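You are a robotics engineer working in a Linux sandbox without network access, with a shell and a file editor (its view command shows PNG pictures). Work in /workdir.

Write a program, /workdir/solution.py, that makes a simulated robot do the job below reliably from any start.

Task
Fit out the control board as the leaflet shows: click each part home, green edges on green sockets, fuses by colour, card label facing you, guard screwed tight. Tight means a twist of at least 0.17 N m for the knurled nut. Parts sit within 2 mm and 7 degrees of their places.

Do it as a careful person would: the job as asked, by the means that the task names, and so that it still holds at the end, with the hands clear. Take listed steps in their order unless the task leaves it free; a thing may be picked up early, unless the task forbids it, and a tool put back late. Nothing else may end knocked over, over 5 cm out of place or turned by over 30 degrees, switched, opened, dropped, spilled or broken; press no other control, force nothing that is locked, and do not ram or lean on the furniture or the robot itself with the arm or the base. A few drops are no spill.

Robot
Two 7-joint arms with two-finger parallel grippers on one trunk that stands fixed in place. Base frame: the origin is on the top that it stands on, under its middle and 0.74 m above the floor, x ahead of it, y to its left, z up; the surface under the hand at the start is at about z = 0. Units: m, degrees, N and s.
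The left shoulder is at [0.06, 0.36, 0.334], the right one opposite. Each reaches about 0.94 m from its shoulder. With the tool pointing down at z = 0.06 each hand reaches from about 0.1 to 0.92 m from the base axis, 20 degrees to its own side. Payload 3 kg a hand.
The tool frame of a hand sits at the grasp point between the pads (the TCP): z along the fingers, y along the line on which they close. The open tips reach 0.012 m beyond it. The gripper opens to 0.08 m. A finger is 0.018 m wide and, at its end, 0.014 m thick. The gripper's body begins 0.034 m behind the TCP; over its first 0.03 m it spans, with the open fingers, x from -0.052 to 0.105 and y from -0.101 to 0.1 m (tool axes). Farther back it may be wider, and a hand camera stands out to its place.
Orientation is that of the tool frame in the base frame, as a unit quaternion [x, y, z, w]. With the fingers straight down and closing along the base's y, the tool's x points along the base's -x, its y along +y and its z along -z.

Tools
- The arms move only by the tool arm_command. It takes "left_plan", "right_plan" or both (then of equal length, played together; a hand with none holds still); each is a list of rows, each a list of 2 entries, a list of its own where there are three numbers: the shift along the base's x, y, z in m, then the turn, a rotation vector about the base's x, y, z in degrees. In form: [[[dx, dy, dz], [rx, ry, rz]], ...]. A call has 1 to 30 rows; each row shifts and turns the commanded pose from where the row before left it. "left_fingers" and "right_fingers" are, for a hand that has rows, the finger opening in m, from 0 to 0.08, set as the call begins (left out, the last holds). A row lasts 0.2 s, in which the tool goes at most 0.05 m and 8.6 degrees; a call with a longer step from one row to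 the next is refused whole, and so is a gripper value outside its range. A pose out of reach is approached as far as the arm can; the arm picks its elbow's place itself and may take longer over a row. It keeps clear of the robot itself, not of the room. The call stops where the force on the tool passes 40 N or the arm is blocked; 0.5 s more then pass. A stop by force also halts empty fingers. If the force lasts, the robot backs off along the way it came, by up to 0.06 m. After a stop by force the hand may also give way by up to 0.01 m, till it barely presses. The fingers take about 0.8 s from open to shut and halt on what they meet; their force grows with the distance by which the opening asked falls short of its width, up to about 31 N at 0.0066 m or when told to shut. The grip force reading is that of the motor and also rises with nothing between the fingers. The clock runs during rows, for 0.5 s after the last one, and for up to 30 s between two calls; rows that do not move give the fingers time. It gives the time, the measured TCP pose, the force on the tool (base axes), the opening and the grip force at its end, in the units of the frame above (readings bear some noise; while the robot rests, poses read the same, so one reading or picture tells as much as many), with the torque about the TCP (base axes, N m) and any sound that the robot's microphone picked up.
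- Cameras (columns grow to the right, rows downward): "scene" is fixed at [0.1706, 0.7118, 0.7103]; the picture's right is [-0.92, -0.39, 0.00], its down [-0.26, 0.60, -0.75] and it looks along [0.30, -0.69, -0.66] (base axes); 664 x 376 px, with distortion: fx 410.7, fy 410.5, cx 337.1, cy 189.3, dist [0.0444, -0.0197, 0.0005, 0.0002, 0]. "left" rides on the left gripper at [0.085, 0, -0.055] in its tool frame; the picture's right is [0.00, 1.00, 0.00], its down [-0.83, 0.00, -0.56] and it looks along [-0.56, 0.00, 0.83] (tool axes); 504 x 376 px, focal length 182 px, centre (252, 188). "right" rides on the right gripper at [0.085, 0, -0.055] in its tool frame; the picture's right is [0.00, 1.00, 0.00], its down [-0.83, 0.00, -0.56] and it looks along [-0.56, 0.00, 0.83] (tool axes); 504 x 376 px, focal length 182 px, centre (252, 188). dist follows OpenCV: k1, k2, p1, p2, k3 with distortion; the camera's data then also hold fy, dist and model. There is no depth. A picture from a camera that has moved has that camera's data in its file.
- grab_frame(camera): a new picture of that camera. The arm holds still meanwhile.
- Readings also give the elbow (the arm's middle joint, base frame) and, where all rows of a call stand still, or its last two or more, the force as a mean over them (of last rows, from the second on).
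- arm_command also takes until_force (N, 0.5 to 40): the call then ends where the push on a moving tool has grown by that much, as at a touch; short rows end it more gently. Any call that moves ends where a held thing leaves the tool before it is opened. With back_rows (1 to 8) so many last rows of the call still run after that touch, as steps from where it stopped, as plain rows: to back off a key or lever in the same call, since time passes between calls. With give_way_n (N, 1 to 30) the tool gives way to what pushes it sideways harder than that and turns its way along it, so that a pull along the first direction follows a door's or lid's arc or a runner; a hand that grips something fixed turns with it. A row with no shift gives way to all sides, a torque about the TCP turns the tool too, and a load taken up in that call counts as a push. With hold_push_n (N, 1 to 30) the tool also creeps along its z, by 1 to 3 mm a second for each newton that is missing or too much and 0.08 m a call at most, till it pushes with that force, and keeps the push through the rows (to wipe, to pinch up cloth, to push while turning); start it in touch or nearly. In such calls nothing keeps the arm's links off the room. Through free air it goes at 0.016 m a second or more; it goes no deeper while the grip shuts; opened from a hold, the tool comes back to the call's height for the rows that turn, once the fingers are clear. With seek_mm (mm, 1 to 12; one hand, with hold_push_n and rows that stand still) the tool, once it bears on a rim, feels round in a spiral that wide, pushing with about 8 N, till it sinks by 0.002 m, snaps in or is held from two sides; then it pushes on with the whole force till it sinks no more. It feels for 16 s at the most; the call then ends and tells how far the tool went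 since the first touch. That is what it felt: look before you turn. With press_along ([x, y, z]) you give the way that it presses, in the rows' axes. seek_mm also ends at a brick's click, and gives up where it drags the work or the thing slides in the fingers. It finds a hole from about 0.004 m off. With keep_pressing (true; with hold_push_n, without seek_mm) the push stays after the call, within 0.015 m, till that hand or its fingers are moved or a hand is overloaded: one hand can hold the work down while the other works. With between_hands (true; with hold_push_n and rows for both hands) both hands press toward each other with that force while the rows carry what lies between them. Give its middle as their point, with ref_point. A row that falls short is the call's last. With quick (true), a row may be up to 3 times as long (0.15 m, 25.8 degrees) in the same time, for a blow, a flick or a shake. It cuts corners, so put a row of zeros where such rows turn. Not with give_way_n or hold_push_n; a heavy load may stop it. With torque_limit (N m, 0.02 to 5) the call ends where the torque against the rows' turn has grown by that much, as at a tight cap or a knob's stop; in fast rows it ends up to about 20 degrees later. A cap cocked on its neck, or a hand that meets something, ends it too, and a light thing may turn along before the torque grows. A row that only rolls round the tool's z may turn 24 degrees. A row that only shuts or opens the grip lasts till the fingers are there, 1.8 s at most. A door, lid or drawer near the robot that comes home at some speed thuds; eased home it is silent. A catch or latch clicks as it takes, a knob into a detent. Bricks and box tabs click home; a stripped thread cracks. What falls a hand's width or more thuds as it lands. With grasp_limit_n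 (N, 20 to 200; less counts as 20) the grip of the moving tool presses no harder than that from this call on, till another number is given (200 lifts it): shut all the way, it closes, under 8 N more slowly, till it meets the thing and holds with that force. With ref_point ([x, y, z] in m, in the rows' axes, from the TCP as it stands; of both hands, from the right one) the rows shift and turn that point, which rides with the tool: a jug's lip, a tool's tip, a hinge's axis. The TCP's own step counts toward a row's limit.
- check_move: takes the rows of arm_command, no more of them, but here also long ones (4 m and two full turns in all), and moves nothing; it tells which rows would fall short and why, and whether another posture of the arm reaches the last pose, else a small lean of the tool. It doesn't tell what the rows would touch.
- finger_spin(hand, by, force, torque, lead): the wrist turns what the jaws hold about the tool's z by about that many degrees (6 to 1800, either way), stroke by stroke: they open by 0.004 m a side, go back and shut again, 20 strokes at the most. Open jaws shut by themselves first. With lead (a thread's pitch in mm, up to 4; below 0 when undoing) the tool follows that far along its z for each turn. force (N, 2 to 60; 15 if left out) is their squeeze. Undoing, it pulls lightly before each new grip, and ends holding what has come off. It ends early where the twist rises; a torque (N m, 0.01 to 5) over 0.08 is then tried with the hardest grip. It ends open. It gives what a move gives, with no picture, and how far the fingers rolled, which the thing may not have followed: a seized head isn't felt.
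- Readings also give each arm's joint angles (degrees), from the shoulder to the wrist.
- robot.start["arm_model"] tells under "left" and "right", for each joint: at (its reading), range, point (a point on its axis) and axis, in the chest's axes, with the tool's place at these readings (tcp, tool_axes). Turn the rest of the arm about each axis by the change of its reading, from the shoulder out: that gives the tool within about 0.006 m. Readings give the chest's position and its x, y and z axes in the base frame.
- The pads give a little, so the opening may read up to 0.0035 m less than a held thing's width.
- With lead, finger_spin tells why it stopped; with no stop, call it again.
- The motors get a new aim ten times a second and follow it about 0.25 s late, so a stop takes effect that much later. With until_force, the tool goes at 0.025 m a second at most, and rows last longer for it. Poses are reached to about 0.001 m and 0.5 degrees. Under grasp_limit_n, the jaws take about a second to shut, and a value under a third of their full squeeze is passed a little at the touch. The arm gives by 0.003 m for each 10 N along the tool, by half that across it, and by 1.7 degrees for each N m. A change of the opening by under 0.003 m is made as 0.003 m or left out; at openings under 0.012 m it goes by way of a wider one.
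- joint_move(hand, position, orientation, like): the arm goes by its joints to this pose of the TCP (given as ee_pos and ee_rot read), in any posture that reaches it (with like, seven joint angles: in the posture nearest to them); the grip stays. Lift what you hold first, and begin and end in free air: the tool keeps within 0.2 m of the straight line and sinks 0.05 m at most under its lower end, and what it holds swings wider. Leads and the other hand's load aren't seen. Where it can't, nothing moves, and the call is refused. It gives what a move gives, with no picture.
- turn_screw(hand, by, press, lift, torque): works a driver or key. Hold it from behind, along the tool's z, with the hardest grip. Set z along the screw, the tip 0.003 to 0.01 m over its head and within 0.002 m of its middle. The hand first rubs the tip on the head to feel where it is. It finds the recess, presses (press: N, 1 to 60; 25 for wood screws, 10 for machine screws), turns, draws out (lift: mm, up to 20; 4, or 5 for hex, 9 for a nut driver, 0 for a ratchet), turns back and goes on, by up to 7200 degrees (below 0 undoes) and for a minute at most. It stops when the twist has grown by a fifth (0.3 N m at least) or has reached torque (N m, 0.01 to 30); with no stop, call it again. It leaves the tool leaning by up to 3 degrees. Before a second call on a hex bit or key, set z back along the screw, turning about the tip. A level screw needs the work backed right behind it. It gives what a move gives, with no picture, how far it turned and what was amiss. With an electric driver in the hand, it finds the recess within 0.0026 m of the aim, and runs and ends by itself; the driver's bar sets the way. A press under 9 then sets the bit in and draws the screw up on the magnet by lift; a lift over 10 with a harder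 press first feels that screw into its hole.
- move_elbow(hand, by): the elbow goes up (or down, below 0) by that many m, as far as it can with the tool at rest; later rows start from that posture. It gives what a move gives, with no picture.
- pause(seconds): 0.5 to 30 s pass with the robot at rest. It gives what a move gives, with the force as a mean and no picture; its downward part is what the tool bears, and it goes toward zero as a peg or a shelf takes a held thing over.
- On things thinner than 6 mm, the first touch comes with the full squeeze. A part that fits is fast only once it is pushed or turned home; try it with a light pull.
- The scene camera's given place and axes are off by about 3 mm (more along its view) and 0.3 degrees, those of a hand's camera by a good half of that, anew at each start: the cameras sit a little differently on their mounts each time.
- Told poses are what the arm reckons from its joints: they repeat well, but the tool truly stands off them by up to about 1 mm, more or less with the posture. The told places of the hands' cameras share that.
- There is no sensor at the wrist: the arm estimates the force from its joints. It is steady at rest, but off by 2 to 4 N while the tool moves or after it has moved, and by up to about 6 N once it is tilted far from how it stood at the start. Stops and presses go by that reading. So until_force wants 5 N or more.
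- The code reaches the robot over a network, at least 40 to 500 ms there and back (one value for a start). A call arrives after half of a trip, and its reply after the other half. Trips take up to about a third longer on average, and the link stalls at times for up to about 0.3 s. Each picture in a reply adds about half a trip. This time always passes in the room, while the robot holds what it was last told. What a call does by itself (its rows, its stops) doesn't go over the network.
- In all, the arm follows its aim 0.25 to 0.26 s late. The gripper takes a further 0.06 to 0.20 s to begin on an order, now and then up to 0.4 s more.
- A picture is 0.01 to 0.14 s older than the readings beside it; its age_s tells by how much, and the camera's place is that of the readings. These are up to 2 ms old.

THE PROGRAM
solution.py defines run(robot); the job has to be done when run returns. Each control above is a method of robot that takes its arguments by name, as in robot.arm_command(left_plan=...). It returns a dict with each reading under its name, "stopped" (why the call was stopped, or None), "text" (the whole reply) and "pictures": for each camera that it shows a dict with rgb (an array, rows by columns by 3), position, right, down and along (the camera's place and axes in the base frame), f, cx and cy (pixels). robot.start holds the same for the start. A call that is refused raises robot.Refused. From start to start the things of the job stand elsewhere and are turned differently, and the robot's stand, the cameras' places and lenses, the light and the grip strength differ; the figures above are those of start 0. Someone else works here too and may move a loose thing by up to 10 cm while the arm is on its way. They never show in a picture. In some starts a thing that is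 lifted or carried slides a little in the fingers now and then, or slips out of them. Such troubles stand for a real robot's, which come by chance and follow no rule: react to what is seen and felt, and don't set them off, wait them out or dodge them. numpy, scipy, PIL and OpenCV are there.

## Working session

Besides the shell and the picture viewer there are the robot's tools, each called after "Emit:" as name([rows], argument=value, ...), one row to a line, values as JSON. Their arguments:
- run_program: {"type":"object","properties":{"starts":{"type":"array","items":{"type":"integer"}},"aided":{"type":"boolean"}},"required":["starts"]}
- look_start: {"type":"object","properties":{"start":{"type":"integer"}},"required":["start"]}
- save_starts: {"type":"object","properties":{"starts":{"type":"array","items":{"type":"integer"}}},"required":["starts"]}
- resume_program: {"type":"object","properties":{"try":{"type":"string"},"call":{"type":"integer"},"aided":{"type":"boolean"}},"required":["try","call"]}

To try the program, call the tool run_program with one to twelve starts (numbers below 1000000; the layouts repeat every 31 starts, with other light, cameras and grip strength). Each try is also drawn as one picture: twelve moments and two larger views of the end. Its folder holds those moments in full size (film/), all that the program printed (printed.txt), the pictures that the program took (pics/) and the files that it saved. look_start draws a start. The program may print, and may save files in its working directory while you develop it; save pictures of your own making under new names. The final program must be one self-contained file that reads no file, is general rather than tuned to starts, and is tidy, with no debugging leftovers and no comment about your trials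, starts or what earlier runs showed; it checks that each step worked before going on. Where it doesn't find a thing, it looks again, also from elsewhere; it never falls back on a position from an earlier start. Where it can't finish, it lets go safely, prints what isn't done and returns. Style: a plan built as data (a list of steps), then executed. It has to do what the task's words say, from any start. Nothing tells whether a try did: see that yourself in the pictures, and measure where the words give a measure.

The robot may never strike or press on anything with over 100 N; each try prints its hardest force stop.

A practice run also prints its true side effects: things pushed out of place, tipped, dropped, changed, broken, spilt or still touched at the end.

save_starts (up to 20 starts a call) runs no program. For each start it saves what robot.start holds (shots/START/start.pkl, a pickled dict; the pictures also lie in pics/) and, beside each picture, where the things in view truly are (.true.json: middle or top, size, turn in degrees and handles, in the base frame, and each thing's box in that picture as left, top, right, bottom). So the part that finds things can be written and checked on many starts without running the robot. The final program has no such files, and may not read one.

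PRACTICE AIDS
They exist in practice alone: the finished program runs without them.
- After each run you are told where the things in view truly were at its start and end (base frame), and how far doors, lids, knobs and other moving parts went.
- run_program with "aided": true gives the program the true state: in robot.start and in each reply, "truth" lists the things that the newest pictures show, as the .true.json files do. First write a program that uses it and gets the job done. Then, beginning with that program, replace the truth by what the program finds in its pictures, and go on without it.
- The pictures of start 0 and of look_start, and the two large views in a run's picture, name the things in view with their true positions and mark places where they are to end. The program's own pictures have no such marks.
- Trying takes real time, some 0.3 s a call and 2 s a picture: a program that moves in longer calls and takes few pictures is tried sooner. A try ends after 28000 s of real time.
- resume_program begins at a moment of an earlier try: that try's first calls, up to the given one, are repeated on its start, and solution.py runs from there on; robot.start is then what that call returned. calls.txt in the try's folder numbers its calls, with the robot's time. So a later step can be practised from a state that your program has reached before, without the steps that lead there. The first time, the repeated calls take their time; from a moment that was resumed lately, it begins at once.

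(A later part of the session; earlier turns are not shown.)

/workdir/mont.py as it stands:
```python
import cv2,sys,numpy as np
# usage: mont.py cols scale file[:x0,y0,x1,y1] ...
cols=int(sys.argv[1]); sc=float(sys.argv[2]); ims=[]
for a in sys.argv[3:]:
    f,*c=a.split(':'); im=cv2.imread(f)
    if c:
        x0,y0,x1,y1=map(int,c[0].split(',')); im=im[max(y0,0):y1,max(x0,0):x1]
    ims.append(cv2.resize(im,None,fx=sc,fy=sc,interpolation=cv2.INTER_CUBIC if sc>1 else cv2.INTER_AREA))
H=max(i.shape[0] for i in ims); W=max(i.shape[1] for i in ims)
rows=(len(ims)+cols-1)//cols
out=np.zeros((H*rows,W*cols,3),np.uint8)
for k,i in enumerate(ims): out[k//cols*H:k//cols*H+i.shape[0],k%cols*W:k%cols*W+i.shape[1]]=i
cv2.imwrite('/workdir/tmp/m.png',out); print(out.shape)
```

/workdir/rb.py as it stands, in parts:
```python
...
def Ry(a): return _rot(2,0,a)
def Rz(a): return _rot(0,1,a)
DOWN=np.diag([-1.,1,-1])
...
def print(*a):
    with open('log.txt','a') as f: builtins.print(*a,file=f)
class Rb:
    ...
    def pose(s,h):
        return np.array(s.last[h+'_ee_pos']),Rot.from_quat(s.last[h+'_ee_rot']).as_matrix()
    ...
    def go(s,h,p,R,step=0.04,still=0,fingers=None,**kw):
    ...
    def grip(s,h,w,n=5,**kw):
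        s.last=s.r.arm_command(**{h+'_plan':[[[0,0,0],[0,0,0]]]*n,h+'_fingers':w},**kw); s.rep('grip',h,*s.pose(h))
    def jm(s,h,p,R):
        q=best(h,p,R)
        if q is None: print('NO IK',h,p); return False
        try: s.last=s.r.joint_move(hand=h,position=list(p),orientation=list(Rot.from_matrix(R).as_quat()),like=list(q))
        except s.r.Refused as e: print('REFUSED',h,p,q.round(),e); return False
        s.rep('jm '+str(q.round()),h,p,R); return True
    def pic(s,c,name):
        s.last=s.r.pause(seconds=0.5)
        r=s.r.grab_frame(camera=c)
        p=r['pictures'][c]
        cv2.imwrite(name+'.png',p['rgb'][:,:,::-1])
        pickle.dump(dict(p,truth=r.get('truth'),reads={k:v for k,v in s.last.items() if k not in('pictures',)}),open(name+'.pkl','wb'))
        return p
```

View /workdir/tmp/m.png

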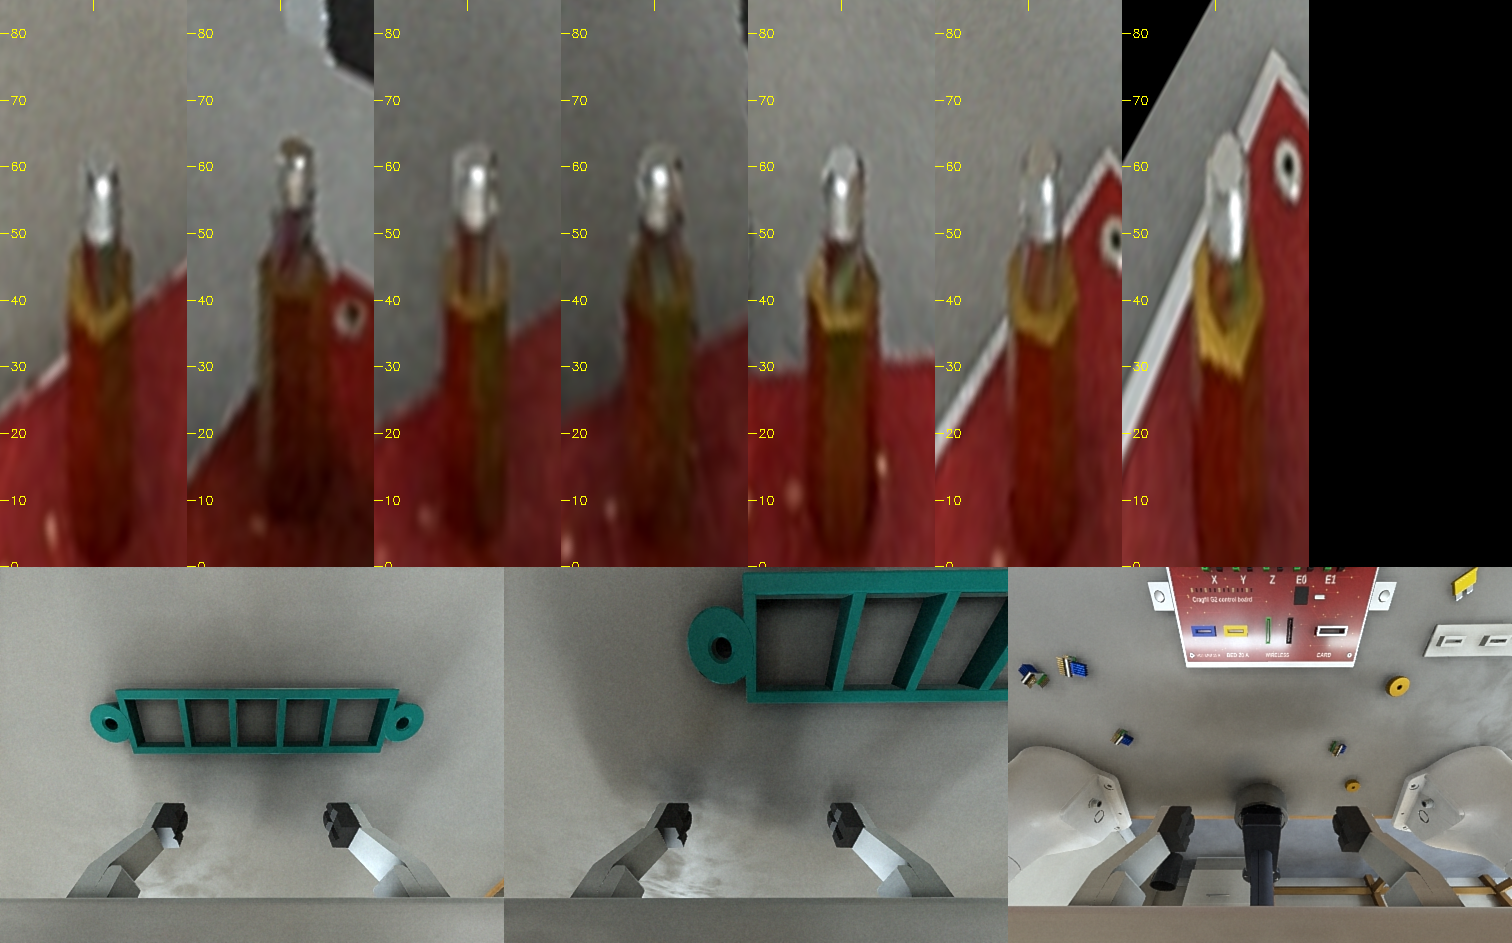

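```bash
cd /workdir; cat rb.py > solution.py; cat >> solution.py <<'E'
def run(robot):
    b=Rb(robot)
    T=robot.start['truth']
    def th(n,i=0): return [t for t in T if t['name']==n][i]
    def truth():
        r=robot.grab_frame(camera='scene'); print([(t['name'][:4],t['centre'],t['yaw'],t['tilt']) for t in r['truth'] if t['centre'][2]>0.012 and t['name'][:4] in('step','fuse')])
    A,B='left','right'
    b.jm(B,[0.3,-0.6,0.35],Rz(-45)@DOWN)
    b.jm(A,[0.3,0.0,0.3],DOWN)
    t=th('stepper driver',1); c=np.array(t['centre']); c[2]=0.0080
    R=Rz(t['yaw'])@Ry(15)@DOWN
    p=c+R@[0.0085,0,-0.0066]
    b.jm(A,p-R[:,2]*0.12,R)
    b.go(A,p-R[:,2]*0.025,R,fingers=0.036)
    b.go(A,p,R,step=0.005,until_force=6,still=2); b.pic(A,'x_a0')
    b.grip(A,0.0); b.pic(A,'x_a1')
    b.go(A,p+[0,0,0.15],R)
    H=np.array([0.33,0.0,0.2])
    RA=Rz(-90)@Ry(-45)@DOWN; RB=Rz(90)@Ry(-45)@DOWN
    b.jm(A,H,RA); b.pic(A,'x_a2'); truth()
    pa,RA=b.pose(A)
    pb=pa+RA@[-0.023,0,0.0066]
    b.jm(B,pb-RB[:,2]*0.10,RB)
    b.go(B,pb-RB[:,2]*0.03,RB,fingers=0.03,still=2); b.pic(B,'x_b0')
    b.go(B,pb,RB,step=0.005,until_force=6,still=2); b.pic(B,'x_b1'); b.pic(A,'x_a3')
    b.grip(B,0.0); b.pic(B,'x_b2'); print(b.last[A+'_contact_force'])
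    b.grip(A,0.04); b.pic(B,'x_b3'); b.pic(A,'x_a4')
    b.go(A,pa-RA[:,2]*0.06,RA); b.pic(B,'x_b4'); b.pic(A,'x_a5'); truth()
    b.go(A,pa-RA[:,2]*0.12,RA)
    b.jm(A,[0.3,0.6,0.35],Rz(45)@DOWN)
    R=Rz(90)@DOWN
    s=np.array([0.3438,-0.0097,0.0])
    b.jm(B,s+[0,0,0.15],R)
    b.go(B,s+[0,0,0.06],R,still=2); b.pic(B,'x_b5'); truth()
    b.go(B,s+[0,0,0.03],R,step=0.002,until_force=6); b.pic(B,'x_b6'); truth()
    p,_=b.pose(B)
    b.go(B,p-[0,0,0.02],R,step=0.002,until_force=28); b.pic(B,'x_b7'); truth()
    b.grip(B,0.025)
    b.go(B,s+[0,0,0.1],R); b.pic(B,'x_b8'); truth()
E
```

```text
(no output)
```

Emit:
run_program(starts=[2], aided=true)

```text
start 2: the program ran to its end; ended at 68 s after 58 calls; force stops 0; side effects: none; picture: runs/009_start2/film.png
truly, at the start (base frame, m): driver guard middle [0.509, -0.313, 0.005], turned -173.0 degrees; stepper driver middle [0.248, 0.232, 0.008], turned -112.0 degrees; stepper driver middle [0.13, -0.122, 0.008], turned -101.0 degrees; stepper driver middle [0.238, 0.29, 0.008], turned 33.0 degrees; stepper driver middle [0.458, 0.268, 0.008], turned 16.0 degrees; stepper driver middle [0.149, 0.214, 0.008], turned -139.0 degrees; fuse middle [0.368, -0.259, 0.002], turned -117.0 degrees; fuse middle [0.323, -0.207, 0.002], turned 125.0 degrees; wireless module middle [0.427, 0.214, 0.007], turned 22.0 degrees; memory card middle [0.276, -0.321, 0.021], turned -89.0 degrees; knurled nut middle [0.05, -0.167, 0.007], turned -49.0 degrees; knurled nut middle [0.226, -0.175, 0.007], turned 178.0 degrees; leaflet middle [0.639, 0.06, 0.133], turned -99.0 degrees; slot rack middle [0.276, -0.271, 0.009], turned -89.0 degrees
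truly, at the end (base frame, m): driver guard middle [0.509, -0.313, 0.005], turned -173.0 degrees; stepper driver middle [0.248, 0.232, 0.008], turned -112.0 degrees; stepper driver middle [0.343, -0.01, 0.03], turned 89.0 degrees; stepper driver middle [0.238, 0.29, 0.008], turned 33.0 degrees; stepper driver middle [0.458, 0.268, 0.008], turned 16.0 degrees; stepper driver middle [0.149, 0.214, 0.008], turned -139.0 degrees; fuse middle [0.368, -0.259, 0.002], turned -117.0 degrees; fuse middle [0.323, -0.207, 0.002], turned 125.0 degrees; wireless module middle [0.427, 0.214, 0.007], turned 22.0 degrees; memory card middle [0.276, -0.321, 0.021], turned -89.0 degrees; knurled nut middle [0.05, -0.167, 0.007], turned -49.0 degrees; knurled nut middle [0.226, -0.175, 0.007], turned 178.0 degrees; clamp knob middle [0.32, 0.568, 0.099], turned -90.0 degrees; gear guard middle [0.32, 0.589, 0.088], turned -90.0 degrees; new gear middle [0.32, 0.568, 0.072], turned -82.0 degrees; slot rack middle [0.276, -0.271, 0.009], turned -89.0 degrees
```

```bash
cd /workdir/runs/009_start2; cat > ../../lg.sh <<'E'
sed -E 's/ t ([0-9.]+) \[[^]]*\]/ t\1/; s/\(the readings are from after the stop\)//g; s/; the commanded pose is now the measured one//g' $1 | cut -c1-${2:-330}
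E
sh ../../lg.sh log.txt; python3 ../../mont.py 4 2 $(for n in a0 a1 a3 a4 b0 b1 b2 b4 b5 b6 b7 b8; do echo x_$n.png:160,150,345,310; done)
```

```text
jm [-38. -39.  -7. 152.  -4.  67.   4.] right [ 0.3  -0.6   0.35] err [0.7 0.1 0.2] 0.23 None t2.3 F [-1.3, -2.0, 0.6] op 0.08 0.0 []
jm [ 48. -18.   8. 143.   3.  55.  54.] left [0.3 0.  0.3] err [-0.3 -0.3 -0.4] 0.34 None t4.0 F [1.4, -2.3, 0.8] op 0.08 0.1 []
REFUSED left [ 0.1253 -0.1461  0.1325] [ 73.  19.  11. 124. -10.  53. -10.] it found no way there; nothing moved
go left [ 0.13   -0.122   0.0407] err [-0.4 -1.   0.5] 0.46 None t7.3 F [1.0, -0.8, 0.3] op 0.0364 0.1 []
go left [ 0.1312 -0.1156  0.0166] err [0.7 0.2 0.2] 0.32 None t9.6 F [0.7, -2.7, -0.4] op 0.0364 0.0 []
grip left [ 0.1318 -0.1154  0.0168] err [0. 0. 0.] 0.0 None t12.9 F [0.8, -2.8, -0.3] op 0.02 23.5 []
go left [ 0.1312 -0.1156  0.1666] err [ -0.3   0.5 -74.9] 0.29 None t15.5 F [1.5, -2.4, 0.2] op 0.02 23.9 []
jm [  61.   -8.  -10.  154.   98.   25. -129.] left [0.33 0.   0.2 ] err [-0.3 -0.4 -0.2] 0.13 None t19.3 F [1.2, -0.8, 0.8] op 0.02 23.8 []
[('step', [0.33, -0.011, 0.202], 90.0, 45)]
jm [   5.  -39.   29.  165.   79.   55. -111.] right [ 0.3298 -0.0919  0.2825] err [ 0.1  0.2 -0.1] 0.21 None t24.3 F [0.0, -2.7, 1.9] op 0.08 0.0 []
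go right [ 0.3298 -0.0424  0.233 ] err [0.3 0.4 0.2] 0.17 None t25.7 F [-0.5, -2.9, 1.1] op 0.0304 0.1 []
go right [ 0.3298 -0.0212  0.2118] err [-0.4  0.1 -0.4] 0.18 None t29.3 F [-0.1, -2.9, 0.5] op 0.0304 0.1 []
grip right [ 0.3295 -0.0211  0.2114] err [0. 0. 0.] 0.0 None t34.5 F [0.2, -3.2, 0.7] op 0.0124 23.8 []
[1.2, -1.7, 1.0]
grip left [ 0.3297 -0.0002  0.2002] err [0. 0. 0.] 0.0 None t37.7 F [1.7, -1.8, 1.0] op 0.04 0.2 []
go left [0.3298 0.0421 0.2427] err [ 0.3  0.4 -0.6] 0.0 None t41.4 F [2.8, -1.4, 0.5] op 0.04 0.1 []
[('step', [0.329, -0.012, 0.201], 90.0, 45)]
go left [0.3299 0.0845 0.2852] err [ 0.1  0.5 -0.2] 0.0 None t45.2 F [2.1, -1.2, -0.5] op 0.04 0.2 []
jm [-38. -39.  -7. 152.  -4.  67.   4.] left [0.3  0.6  0.35] err [-0.5  0.4  0.4] 0.23 None t48.5 F [2.2, -2.4, -0.2] op 0.04 0.1 []
jm [ 35.   3.  15. 147.  -1.  31. -38.] right [ 0.3438 -0.0097  0.15  ] err [0.3 0.  0. ] 0.16 None t51.7 F [-0.6, -2.2, 1.5] op 0.0124 23.9 []
go right [ 0.3438 -0.0097  0.06  ] err [ 0.   0.2 -0.2] 0.26 None t53.3 F [0.6, -0.7, -0.6] op 0.0124 23.6 []
[('step', [0.344, -0.01, 0.046], 90.0, 0)]
go right [ 0.3438 -0.0097  0.03  ] err [-0.3  0.2 16.5] 0.16 stopped in row 9 (right hand): the force on the tool changed by as much as was asked; the commanded pose now lies on the row's line, as far along as the tool got t57.2 F [0.4, -3.1, -0.2] op 0.0124 24.1 ["stopped in row 9 (right hand): the force on the tool changed by 
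[('step', [0.343, -0.01, 0.032], 90.0, 0)]
go right [ 0.3435 -0.0096  0.0263] err [-0.2 -0.2 15.7] 0.11 stopped in row 8 (right hand): the force on the tool changed by as much as was asked; the commanded pose now lies on the row's line, as far along as the tool got t61.0 F [-3.0, -3.4, 13.5] op 0.0124 24.5 ["stopped in row 8 (right hand): the force on the tool changed by
[('step', [0.343, -0.01, 0.03], 90.0, 0)]
grip right [ 0.3432 -0.0098  0.0422] err [0. 0. 0.] 0.0 None t65.2 F [-0.8, -1.7, 0.4] op 0.0252 0.1 []
go right [ 0.3438 -0.0097  0.1   ] err [ 0.2  0.  -2. ] 0.26 None t66.2 F [-0.1, -0.6, 3.1] op 0.0252 0.1 []
[('step', [0.343, -0.01, 0.03], 89.0, 0)]
(960, 1480, 3)
```

View /workdir/tmp/m.png

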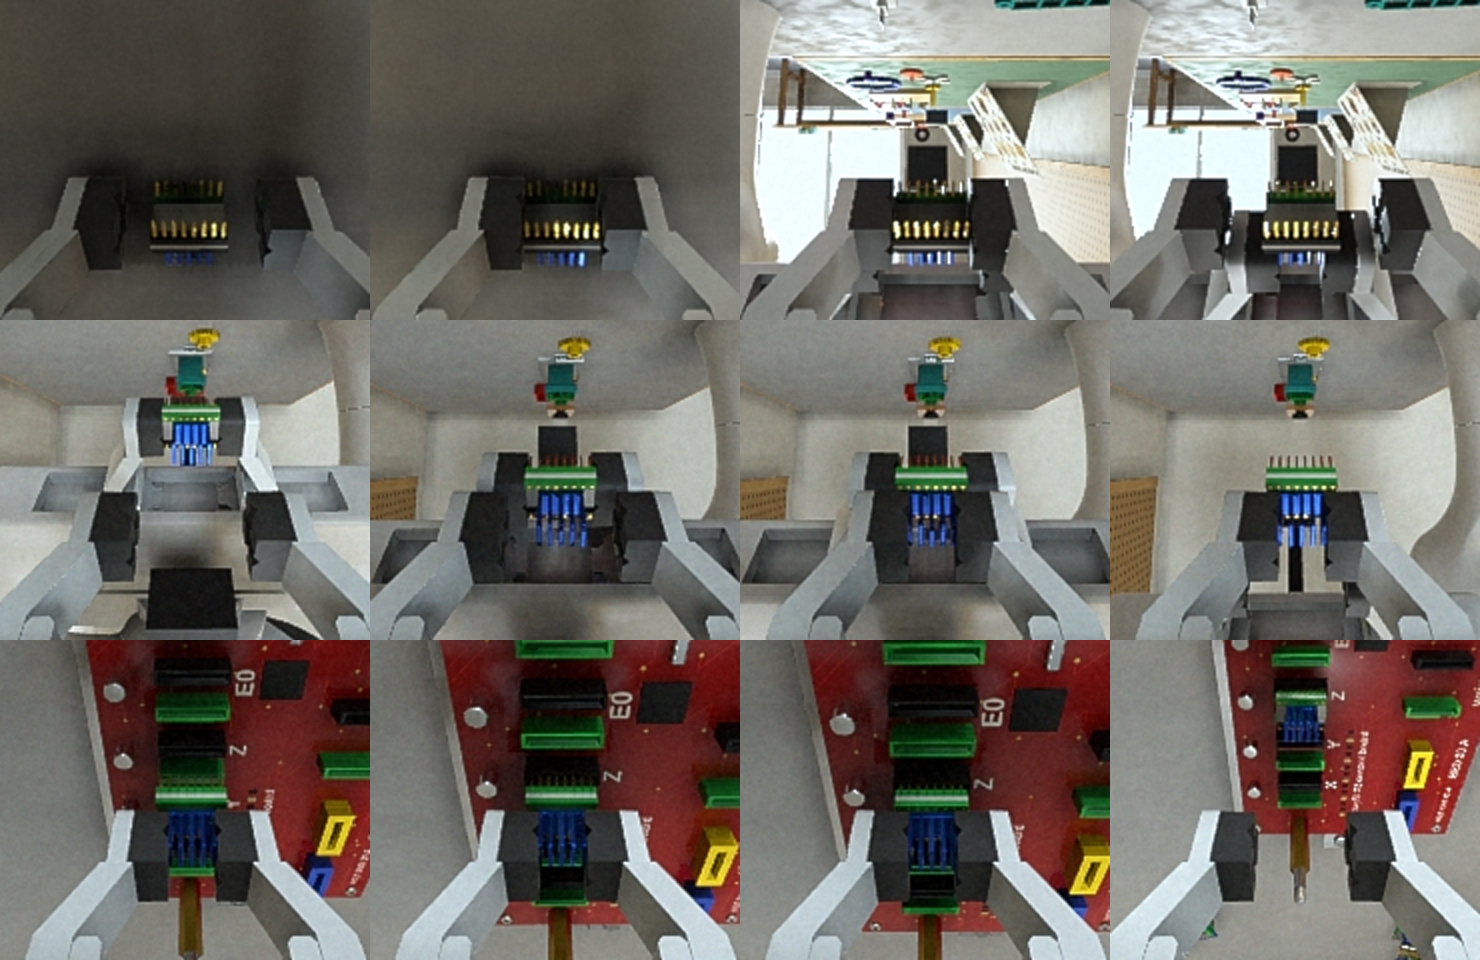

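```bash
cd /workdir; sed -n '36,46p' runs/009_start2/calls.txt; cat rb.py > solution.py; cat >> solution.py <<'E'
def run(robot):
    b=Rb(robot)
    def truth():
        r=robot.grab_frame(camera='scene'); print([(t['name'][:4],t['centre'],t['yaw'],t['tilt']) for t in r['truth'] if t['centre'][2]>0.012 and t['name'][:4] in('step','fuse')])
    B='right'
    R=Rz(-90)@DOWN
    s=np.array([0.3438,-0.0097,0.0])
    b.jm(B,s+[0,0,0.15],R)
    b.go(B,s+[0,0,0.06],R,still=2); b.pic(B,'x_b5'); truth()
    for dx,dy in [(0,3),(0,2),(0,1.5),(0,1),(0,0),(0,-1),(0,-1.5),(0,-2),(0,-3),(1,0),(2,0),(3,0),(-1,0),(-2,0),(-3,0)]:
        q=s+[dx*1e-3,dy*1e-3,0]
        b.go(B,q+[0,0,0.054],R,still=2); p0=b.pose(B)[0]
        b.go(B,q+[0,0,0.04],R,step=0.001,until_force=5); p=b.pose(B)[0]
        print('PROBE',dx,dy,((p0-s)*1e3).round(1),((p-s)*1e3).round(1),b.last[B+'_contact_force'])
        b.go(B,q+[0,0,0.054],R)
    b.go(B,s+[0,0,0.054],R,still=2); b.pic(B,'x_b6'); truth()
    b.go(B,s+[0,0,0.03],R,step=0.001,until_force=5)
    for i in range(12):
        b.last=robot.arm_command(right_plan=[[[0,0,-0.001],[0,0,0]],[[0,0,0],[0,0,0]],[[0,0,0],[0,0,0]]]); print('PUSH',b.pose(B)[0],b.last[B+'_contact_force'],[l for l in b.last['text'].split('\n') if not l.startswith(('left','right','chest','clock'))])
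        if b.last[B+'_contact_force'][2]>28: break
    print(b.last.keys())
    b.pic(B,'x_b7'); truth()
    b.grip(B,0.025)
    b.go(B,s+[0,0,0.1],R); b.pic(B,'x_b8'); truth()
E
```

```text
36 44.0 s grab_frame
37 44.1 s grab_frame
38 45.2 s arm_command
39 48.5 s joint_move
40 51.7 s joint_move
41 53.3 s arm_command
42 54.4 s pause
43 54.6 s grab_frame
44 54.8 s grab_frame
45 57.2 s arm_command
46 58.3 s pause
```

Emit:
resume_program(try="009_start2", call=39, aided=true)

```text
start 2: the program ran to its end; ended at 154 s after 75 calls; force stops 0; side effects: none; picture: runs/010_start2/film.png
truly, at the start (base frame, m): driver guard middle [0.509, -0.313, 0.005], turned -173.0 degrees; stepper driver middle [0.248, 0.232, 0.008], turned -112.0 degrees; stepper driver middle [0.13, -0.122, 0.008], turned -101.0 degrees; stepper driver middle [0.238, 0.29, 0.008], turned 33.0 degrees; stepper driver middle [0.458, 0.268, 0.008], turned 16.0 degrees; stepper driver middle [0.149, 0.214, 0.008], turned -139.0 degrees; fuse middle [0.368, -0.259, 0.002], turned -117.0 degrees; fuse middle [0.323, -0.207, 0.002], turned 125.0 degrees; wireless module middle [0.427, 0.214, 0.007], turned 22.0 degrees; memory card middle [0.276, -0.321, 0.021], turned -89.0 degrees; knurled nut middle [0.05, -0.167, 0.007], turned -49.0 degrees; knurled nut middle [0.226, -0.175, 0.007], turned 178.0 degrees; leaflet middle [0.639, 0.06, 0.133], turned -99.0 degrees; slot rack middle [0.276, -0.271, 0.009], turned -89.0 degrees
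truly, at the end (base frame, m): driver guard middle [0.509, -0.313, 0.005], turned -173.0 degrees; stepper driver middle [0.248, 0.232, 0.008], turned -112.0 degrees; stepper driver middle [0.343, -0.01, 0.03], turned -90.0 degrees; stepper driver middle [0.238, 0.29, 0.008], turned 33.0 degrees; stepper driver middle [0.458, 0.268, 0.008], turned 16.0 degrees; stepper driver middle [0.149, 0.214, 0.008], turned -139.0 degrees; fuse middle [0.368, -0.259, 0.002], turned -117.0 degrees; fuse middle [0.323, -0.207, 0.002], turned 125.0 degrees; wireless module middle [0.427, 0.214, 0.007], turned 22.0 degrees; memory card middle [0.276, -0.321, 0.021], turned -89.0 degrees; knurled nut middle [0.05, -0.167, 0.007], turned -49.0 degrees; knurled nut middle [0.226, -0.175, 0.007], turned 178.0 degrees; clamp knob middle [0.32, 0.568, 0.099], turned -90.0 degrees; gear guard middle [0.32, 0.589, 0.088], turned -90.0 degrees; new gear middle [0.32, 0.568, 0.072], turned -82.0 degrees; slot rack middle [0.276, -0.271, 0.009], turned -89.0 degrees
```

```bash
cd /workdir; d=$(ls -d runs/* | tail -1); cd $d; grep -E "^(PROBE|PUSH|\[|dict)" log.txt | cut -c1-250; python3 ../../mont.py 4 2 $(for n in b5 b6 b7 b8; do echo x_$n.png:160,150,345,310; done)
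```

```text
[('step', [0.344, -0.011, 0.045], -91.0, 1)]
PROBE 0 3 [-0.9  1.7 54.3] [ 0.7  3.  49.2] [0.0, -0.1, 2.2]
PROBE 0 2 [ 0.4  2.8 54.4] [-0.2  1.4 44.5] [-0.9, -3.4, 1.6]
PROBE 0 1.5 [ 0.5  1.2 54.4] [-0.3  1.3 44.3] [-1.1, -1.5, 2.7]
PROBE 0 1 [ 0.4  1.3 53.9] [-0.1  1.  46.7] [-0.8, -2.2, 1.2]
PROBE 0 0 [ 0.9 -0.1 54.6] [-0.2  0.8 44.3] [-0.6, -0.9, 1.6]
PROBE 0 -1 [-0.2 -0.5 53.7] [-0.3  0.5 44.2] [-0.4, -1.8, 2.3]
PROBE 0 -1.5 [ 0.6 -1.2 53.7] [ 0.6 -0.3 48.1] [-0.8, -1.4, 2.2]
PROBE 0 -2 [ 0.5 -1.8 53.6] [ 0.7 -2.  49.1] [-1.8, -2.5, 1.7]
PROBE 0 -3 [-0.3 -3.  54.4] [ 0.1 -3.  42.7] [-1.4, -2.9, 2.5]
PROBE 1 0 [ 0.7  0.1 54.1] [ 0.3  0.3 48.1] [-0.6, -2.5, 0.4]
PROBE 2 0 [ 2.6  0.  54.4] [ 2.8 -0.2 49.2] [0.9, -0.1, 1.6]
PROBE 3 0 [ 3.7  0.2 54.4] [ 3.6  0.1 49. ] [0.0, -2.2, 1.4]
PROBE -1 0 [-1.4  0.  53.9] [-1.   0.7 44.2] [-0.2, -1.2, 1.4]
PROBE -2 0 [-1.3  0.5 54.4] [-0.8  0.9 44. ] [1.0, -1.1, 1.4]
PROBE -3 0 [-2.6 -0.1 54. ] [-2.9 -0.4 48.9] [0.2, -1.8, 1.0]
[('step', [0.343, -0.011, 0.039], -90.0, 0)]
PUSH [ 0.3436 -0.0105  0.049 ] [-0.7, -3.2, 4.9] []
PUSH [ 0.3442 -0.0096  0.0477] [-0.4, 0.3, 4.1] []
PUSH [ 0.3436 -0.0094  0.0455] [-0.1, -0.3, 2.5] []
PUSH [ 0.3436 -0.0095  0.045 ] [-0.4, 1.6, 2.6] []
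PUSH [ 0.3434 -0.0093  0.0441] [-0.6, 1.5, 2.4] []
PUSH [ 0.3435 -0.0093  0.044 ] [-0.7, 1.0, 4.2] []
PUSH [ 0.3435 -0.0093  0.044 ] [-1.4, 0.3, 7.2] []
PUSH [ 0.3435 -0.0092  0.0439] [-2.0, -0.4, 10.5] []
PUSH [ 0.3435 -0.0092  0.0439] [-2.3, -1.1, 13.5] []
PUSH [ 0.3435 -0.0091  0.0438] [-2.6, -1.8, 16.6] []
PUSH [ 0.3435 -0.009   0.0438] [-3.2, -2.7, 19.9] []
PUSH [ 0.3436 -0.0089  0.0437] [-3.6, -3.1, 22.7] []
dict_keys(['stopped', 'text', 'clock', 'left_ee_pos', 'left_ee_rot', 'left_contact_force', 'left_mean force', 'left_wrist_torque', 'left_opening', 'left_grip_force', 'left_joint angles', 'left_elbow', 'right_ee_pos', 'right_ee_rot', 'right_contact_fo
[('step', [0.343, -0.01, 0.029], -90.0, 0)]
[('step', [0.343, -0.01, 0.03], -90.0, 0)]
(320, 1480, 3)
```

View /workdir/tmp/m.png

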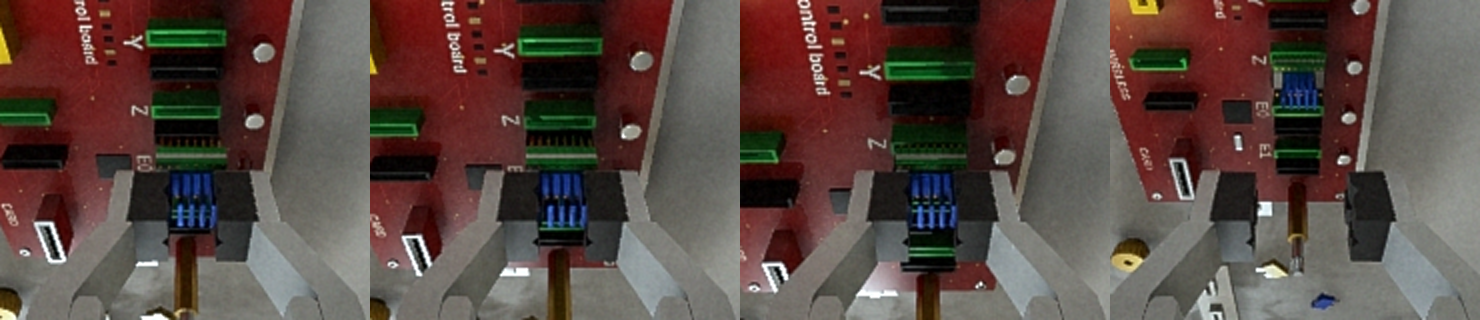

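```bash
cd /workdir/runs/010_start2; grep -n -i -E "click|sound|heard|microph" log.txt ../009_start2/log.txt printed.txt | cut -c1-600; grep dict_keys log.txt; tail -4 log.txt | cut -c1-300; grep -m1 "stopped in" log.txt; python3 ../../mont.py 1 1 film.png
```

```text
dict_keys(['stopped', 'text', 'clock', 'left_ee_pos', 'left_ee_rot', 'left_contact_force', 'left_mean force', 'left_wrist_torque', 'left_opening', 'left_grip_force', 'left_joint angles', 'left_elbow', 'right_ee_pos', 'right_ee_rot', 'right_contact_force', 'right_mean force', 'right_wrist_torque', 'right_opening', 'right_grip_force', 'right_joint angles', 'right_elbow', "right joints allow a turn about the tool's z of", 'chest position', 'chest axes', 'truth', 'pictures'])
[('step', [0.343, -0.01, 0.029], -90.0, 0)]
grip right [ 0.3436 -0.009   0.0439] err [0. 0. 0.] 0.0 None t 151.0 [-4.0, 32.2, 46.3, 140.6, -57.2, 27.4, -178.4] F [0.0, -1.3, 0.7] op 0.0252 0.0 []
go right [ 0.3438 -0.0097  0.1   ] err [-0.5 -1.  -6.5] 0.2 None t 152.0 [-14.4, 25.3, 58.8, 143.8, -45.5, 30.5, -186.9] F [0.3, -0.8, 0.3] op 0.0252 0.0 []
[('step', [0.343, -0.01, 0.03], -90.0, 0)]
go right [ 0.3438 -0.0067  0.04  ] err [0.7 0.  9.2] 0.36 stopped in row 7 (right hand): the force on the tool changed by as much as was asked; the commanded pose now lies on the row's line, as far along as the tool got t 59.3 [-4.5, 31.7, 47.1, 140.6, -55.6, 27.4, -179.6] F [0.0, -0.1, 2.2] op 0.0124 23.8 ["stopped in row 7 (right hand): the force on the tool changed by as much as was asked; the commanded pose now lies on the row's line, as far along as the tool got"]
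(1000, 1280, 3)
```

View /workdir/runs/010_start2/film.png

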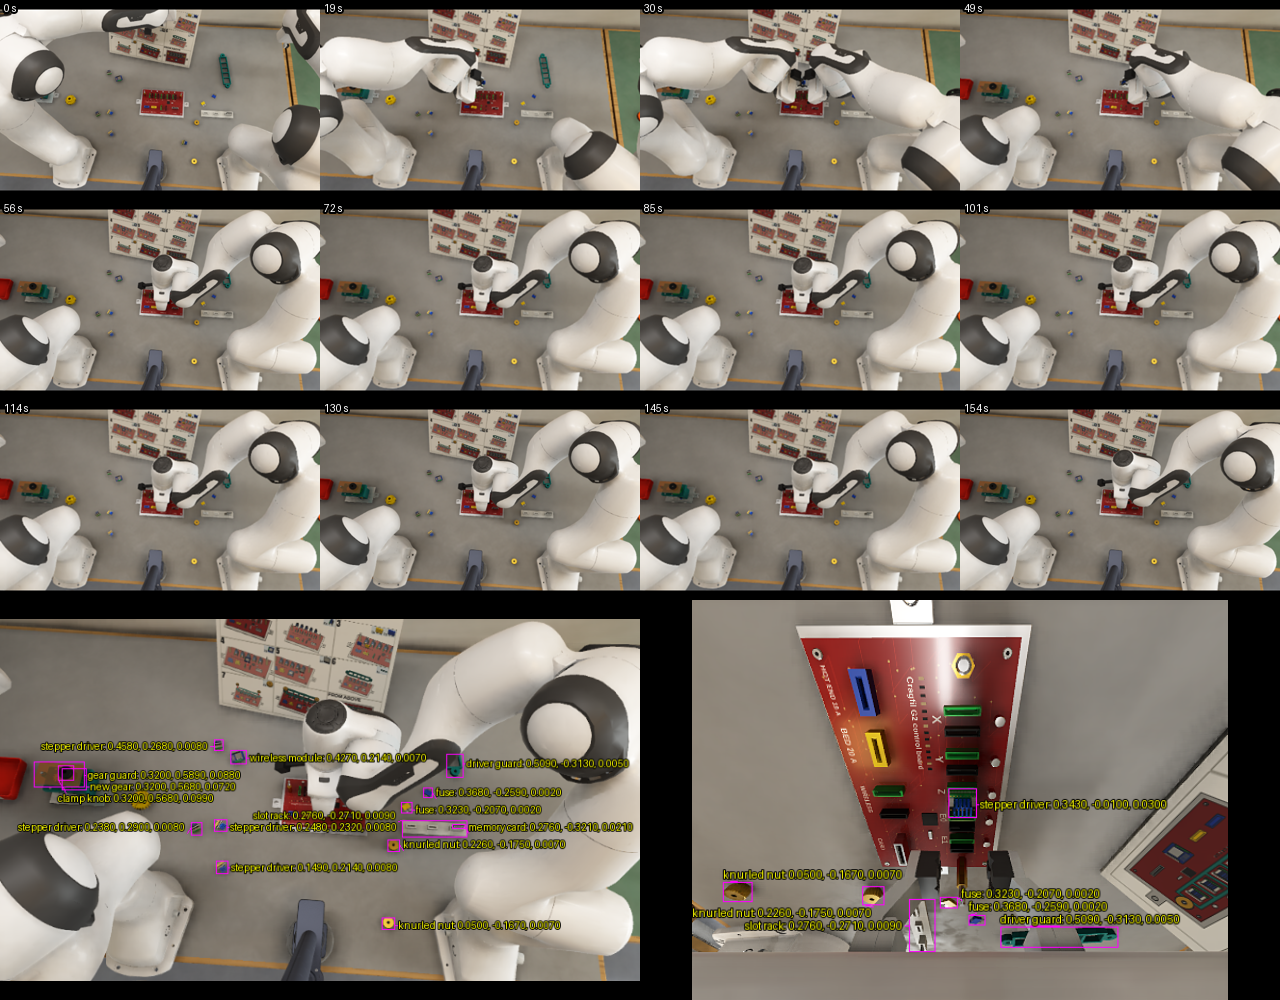

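```bash
cd /workdir; cat rb.py > solution.py; cat >> solution.py <<'E'
def run(robot):
    b=Rb(robot)
    def truth():
        r=robot.grab_frame(camera='scene'); print([(t['name'][:4],t['centre'],t['yaw'],t['tilt']) for t in r['truth'] if t['centre'][2]>0.012 and t['name'][:4] in('step','fuse')])
    B='right'
    def step(dz):
        b.last=robot.arm_command(right_plan=[[[0,0,dz],[0,0,0]],[[0,0,0],[0,0,0]],[[0,0,0],[0,0,0]]]); print('PUSH',b.pose(B)[0],b.last[B+'_mean force'],[l for l in b.last['text'].split('\n') if not l.startswith(('left','right','chest','clock'))])
        return b.last[B+'_contact_force'][2]
    R=Rz(-90)@DOWN
    s=np.array([0.3433,-0.009,0.0])
    b.jm(B,s+[0,0,0.15],R)
    b.go(B,s+[0,0,0.054],R,still=2); b.pic(B,'x_b5'); truth()
    b.go(B,s+[0,0,0.03],R,step=0.001,until_force=5)
    for i in range(25):
        if step(-0.001)>33: break
    b.pic(B,'x_b7'); truth()
    for i in range(22):
        if step(0.001)<-12: break
    b.pic(B,'x_b8'); truth()
E
```

```text
(no output)
```

Emit:
resume_program(try="009_start2", call=39, aided=true)

```text
start 2: the program ran to its end; ended at 108 s after 48 calls; force stops 0; side effects: cb driver1 is still touched; picture: runs/011_start2/film.png
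truly, at the start (base frame, m): driver guard middle [0.509, -0.313, 0.005], turned -173.0 degrees; stepper driver middle [0.248, 0.232, 0.008], turned -112.0 degrees; stepper driver middle [0.13, -0.122, 0.008], turned -101.0 degrees; stepper driver middle [0.238, 0.29, 0.008], turned 33.0 degrees; stepper driver middle [0.458, 0.268, 0.008], turned 16.0 degrees; stepper driver middle [0.149, 0.214, 0.008], turned -139.0 degrees; fuse middle [0.368, -0.259, 0.002], turned -117.0 degrees; fuse middle [0.323, -0.207, 0.002], turned 125.0 degrees; wireless module middle [0.427, 0.214, 0.007], turned 22.0 degrees; memory card middle [0.276, -0.321, 0.021], turned -89.0 degrees; knurled nut middle [0.05, -0.167, 0.007], turned -49.0 degrees; knurled nut middle [0.226, -0.175, 0.007], turned 178.0 degrees; leaflet middle [0.639, 0.06, 0.133], turned -99.0 degrees; slot rack middle [0.276, -0.271, 0.009], turned -89.0 degrees
truly, at the end (base frame, m): driver guard middle [0.509, -0.313, 0.005], turned -173.0 degrees; stepper driver middle [0.248, 0.232, 0.008], turned -112.0 degrees; stepper driver middle [0.343, -0.01, 0.04], turned -90.0 degrees; stepper driver middle [0.238, 0.29, 0.008], turned 33.0 degrees; stepper driver middle [0.458, 0.268, 0.008], turned 16.0 degrees; stepper driver middle [0.149, 0.214, 0.008], turned -139.0 degrees; fuse middle [0.368, -0.259, 0.002], turned -117.0 degrees; fuse middle [0.323, -0.207, 0.002], turned 125.0 degrees; wireless module middle [0.427, 0.214, 0.007], turned 22.0 degrees; memory card middle [0.276, -0.321, 0.021], turned -89.0 degrees; knurled nut middle [0.05, -0.167, 0.007], turned -49.0 degrees; knurled nut middle [0.226, -0.175, 0.007], turned 178.0 degrees; clamp knob middle [0.32, 0.568, 0.099], turned -90.0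 degrees; gear guard middle [0.32, 0.589, 0.088], turned -90.0 degrees; slot rack middle [0.276, -0.271, 0.009], turned -89.0 degrees; new gear middle [0.32, 0.568, 0.072], turned -82.0 degrees
```

```bash
cd /workdir; d=$(ls -d runs/* | tail -1); cd $d; sh ../../lg.sh log.txt 160; python3 ../../mont.py 3 5 $(for n in b5 b7 b8; do echo x_$n.png:205,190,300,290; done)
```

```text
jm [ -31.   17.   79.  145.  -31.   35. -197.] right [ 0.3433 -0.009   0.15  ] err [0.  0.  0.1] 0.23 None t52.9 F [0.0, -2.7, -0.4] op 0.0124 24.3 []
go right [ 0.3433 -0.009   0.054 ] err [-0.3 -0.2  0. ] 0.24 None t54.5 F [0.0, -2.1, 2.1] op 0.0124 23.9 []
[('step', [0.343, -0.01, 0.039], -90.0, 0)]
go right [ 0.3433 -0.009   0.03  ] err [ 0.   0.2 14.6] 0.23 stopped in row 11 (right hand): the force on the tool changed by as much as was asked; the commande
PUSH [ 0.3433 -0.0086  0.0446] [0.3, -0.47, 4.67] []
PUSH [ 0.3433 -0.0085  0.0445] [-0.18, -1.4, 7.95] []
PUSH [ 0.3433 -0.0086  0.0445] [-0.54, 0.05, 10.38] []
PUSH [ 0.3433 -0.0085  0.0444] [-0.91, -2.87, 13.67] []
PUSH [ 0.3433 -0.0085  0.0444] [-1.32, -1.38, 16.18] []
PUSH [ 0.3433 -0.0085  0.0443] [-1.72, -1.91, 19.25] []
PUSH [ 0.3434 -0.0085  0.0442] [-2.13, -2.52, 22.08] []
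PUSH [ 0.3433 -0.0088  0.043 ] [-4.51, -6.61, 23.58] ['heard: snap']
PUSH [ 0.3433 -0.0088  0.043 ] [-4.82, -7.91, 26.61] []
PUSH [ 0.3433 -0.0088  0.0429] [-5.14, -8.38, 29.38] []
PUSH [ 0.3431 -0.0087  0.0423] [-5.18, -8.37, 30.02] []
PUSH [ 0.3431 -0.0087  0.0419] [-5.45, -8.68, 31.1] []
PUSH [ 0.3432 -0.0085  0.0411] [-4.74, -9.43, 31.9] []
PUSH [ 0.3432 -0.0085  0.0411] [-4.92, -7.86, 33.63] []
[('step', [0.343, -0.01, 0.029], -90.0, 0)]
PUSH [ 0.3432 -0.0086  0.041 ] [-4.69, -9.8, 31.37] []
PUSH [ 0.3432 -0.0086  0.041 ] [-4.45, -9.33, 28.21] []
PUSH [ 0.3432 -0.0086  0.041 ] [-3.89, -8.61, 25.17] []
PUSH [ 0.3432 -0.0087  0.041 ] [-3.52, -8.04, 21.98] []
PUSH [ 0.3432 -0.0087  0.041 ] [-3.09, -7.18, 18.75] []
PUSH [ 0.3432 -0.0088  0.041 ] [-2.58, -6.57, 15.81] []
PUSH [ 0.3432 -0.0088  0.041 ] [-2.02, -5.72, 12.67] []
PUSH [ 0.3432 -0.0089  0.041 ] [-1.54, -4.93, 9.52] []
PUSH [ 0.3432 -0.0089  0.041 ] [-1.01, -4.05, 6.4] []
PUSH [ 0.3432 -0.0089  0.041 ] [-0.51, -3.19, 3.39] []
PUSH [ 0.3432 -0.009   0.0411] [-0.07, -2.36, -0.1] []
PUSH [ 0.3433 -0.009   0.0412] [0.14, -1.85, -0.54] []
PUSH [ 0.3433 -0.009   0.0412] [0.38, -1.1, -4.58] []
PUSH [ 0.3433 -0.009   0.0412] [0.5, -0.69, -8.14] []
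PUSH [ 0.3433 -0.009   0.0412] [0.71, -0.16, -11.56] []
PUSH [ 0.343 -0.009  0.046] [-0.08, -1.69, 0.73] ['heard: pop']
PUSH [ 0.3434 -0.0093  0.047 ] [0.61, -1.7, 0.37] []
PUSH [ 0.3431 -0.0091  0.0479] [0.1, -1.75, 0.13] []
PUSH [ 0.3431 -0.009   0.0489] [0.74, -2.22, 0.17] []
PUSH [ 0.3434 -0.0091  0.0497] [0.12, -2.71, 0.31] []
PUSH [ 0.3431 -0.0091  0.0507] [-0.84, -1.91, -0.09] []
PUSH [ 0.343  -0.009   0.0522] [0.25, -2.07, 0.91] []
[('step', [0.343, -0.01, 0.04], -90.0, 0)]
(500, 1425, 3)
```

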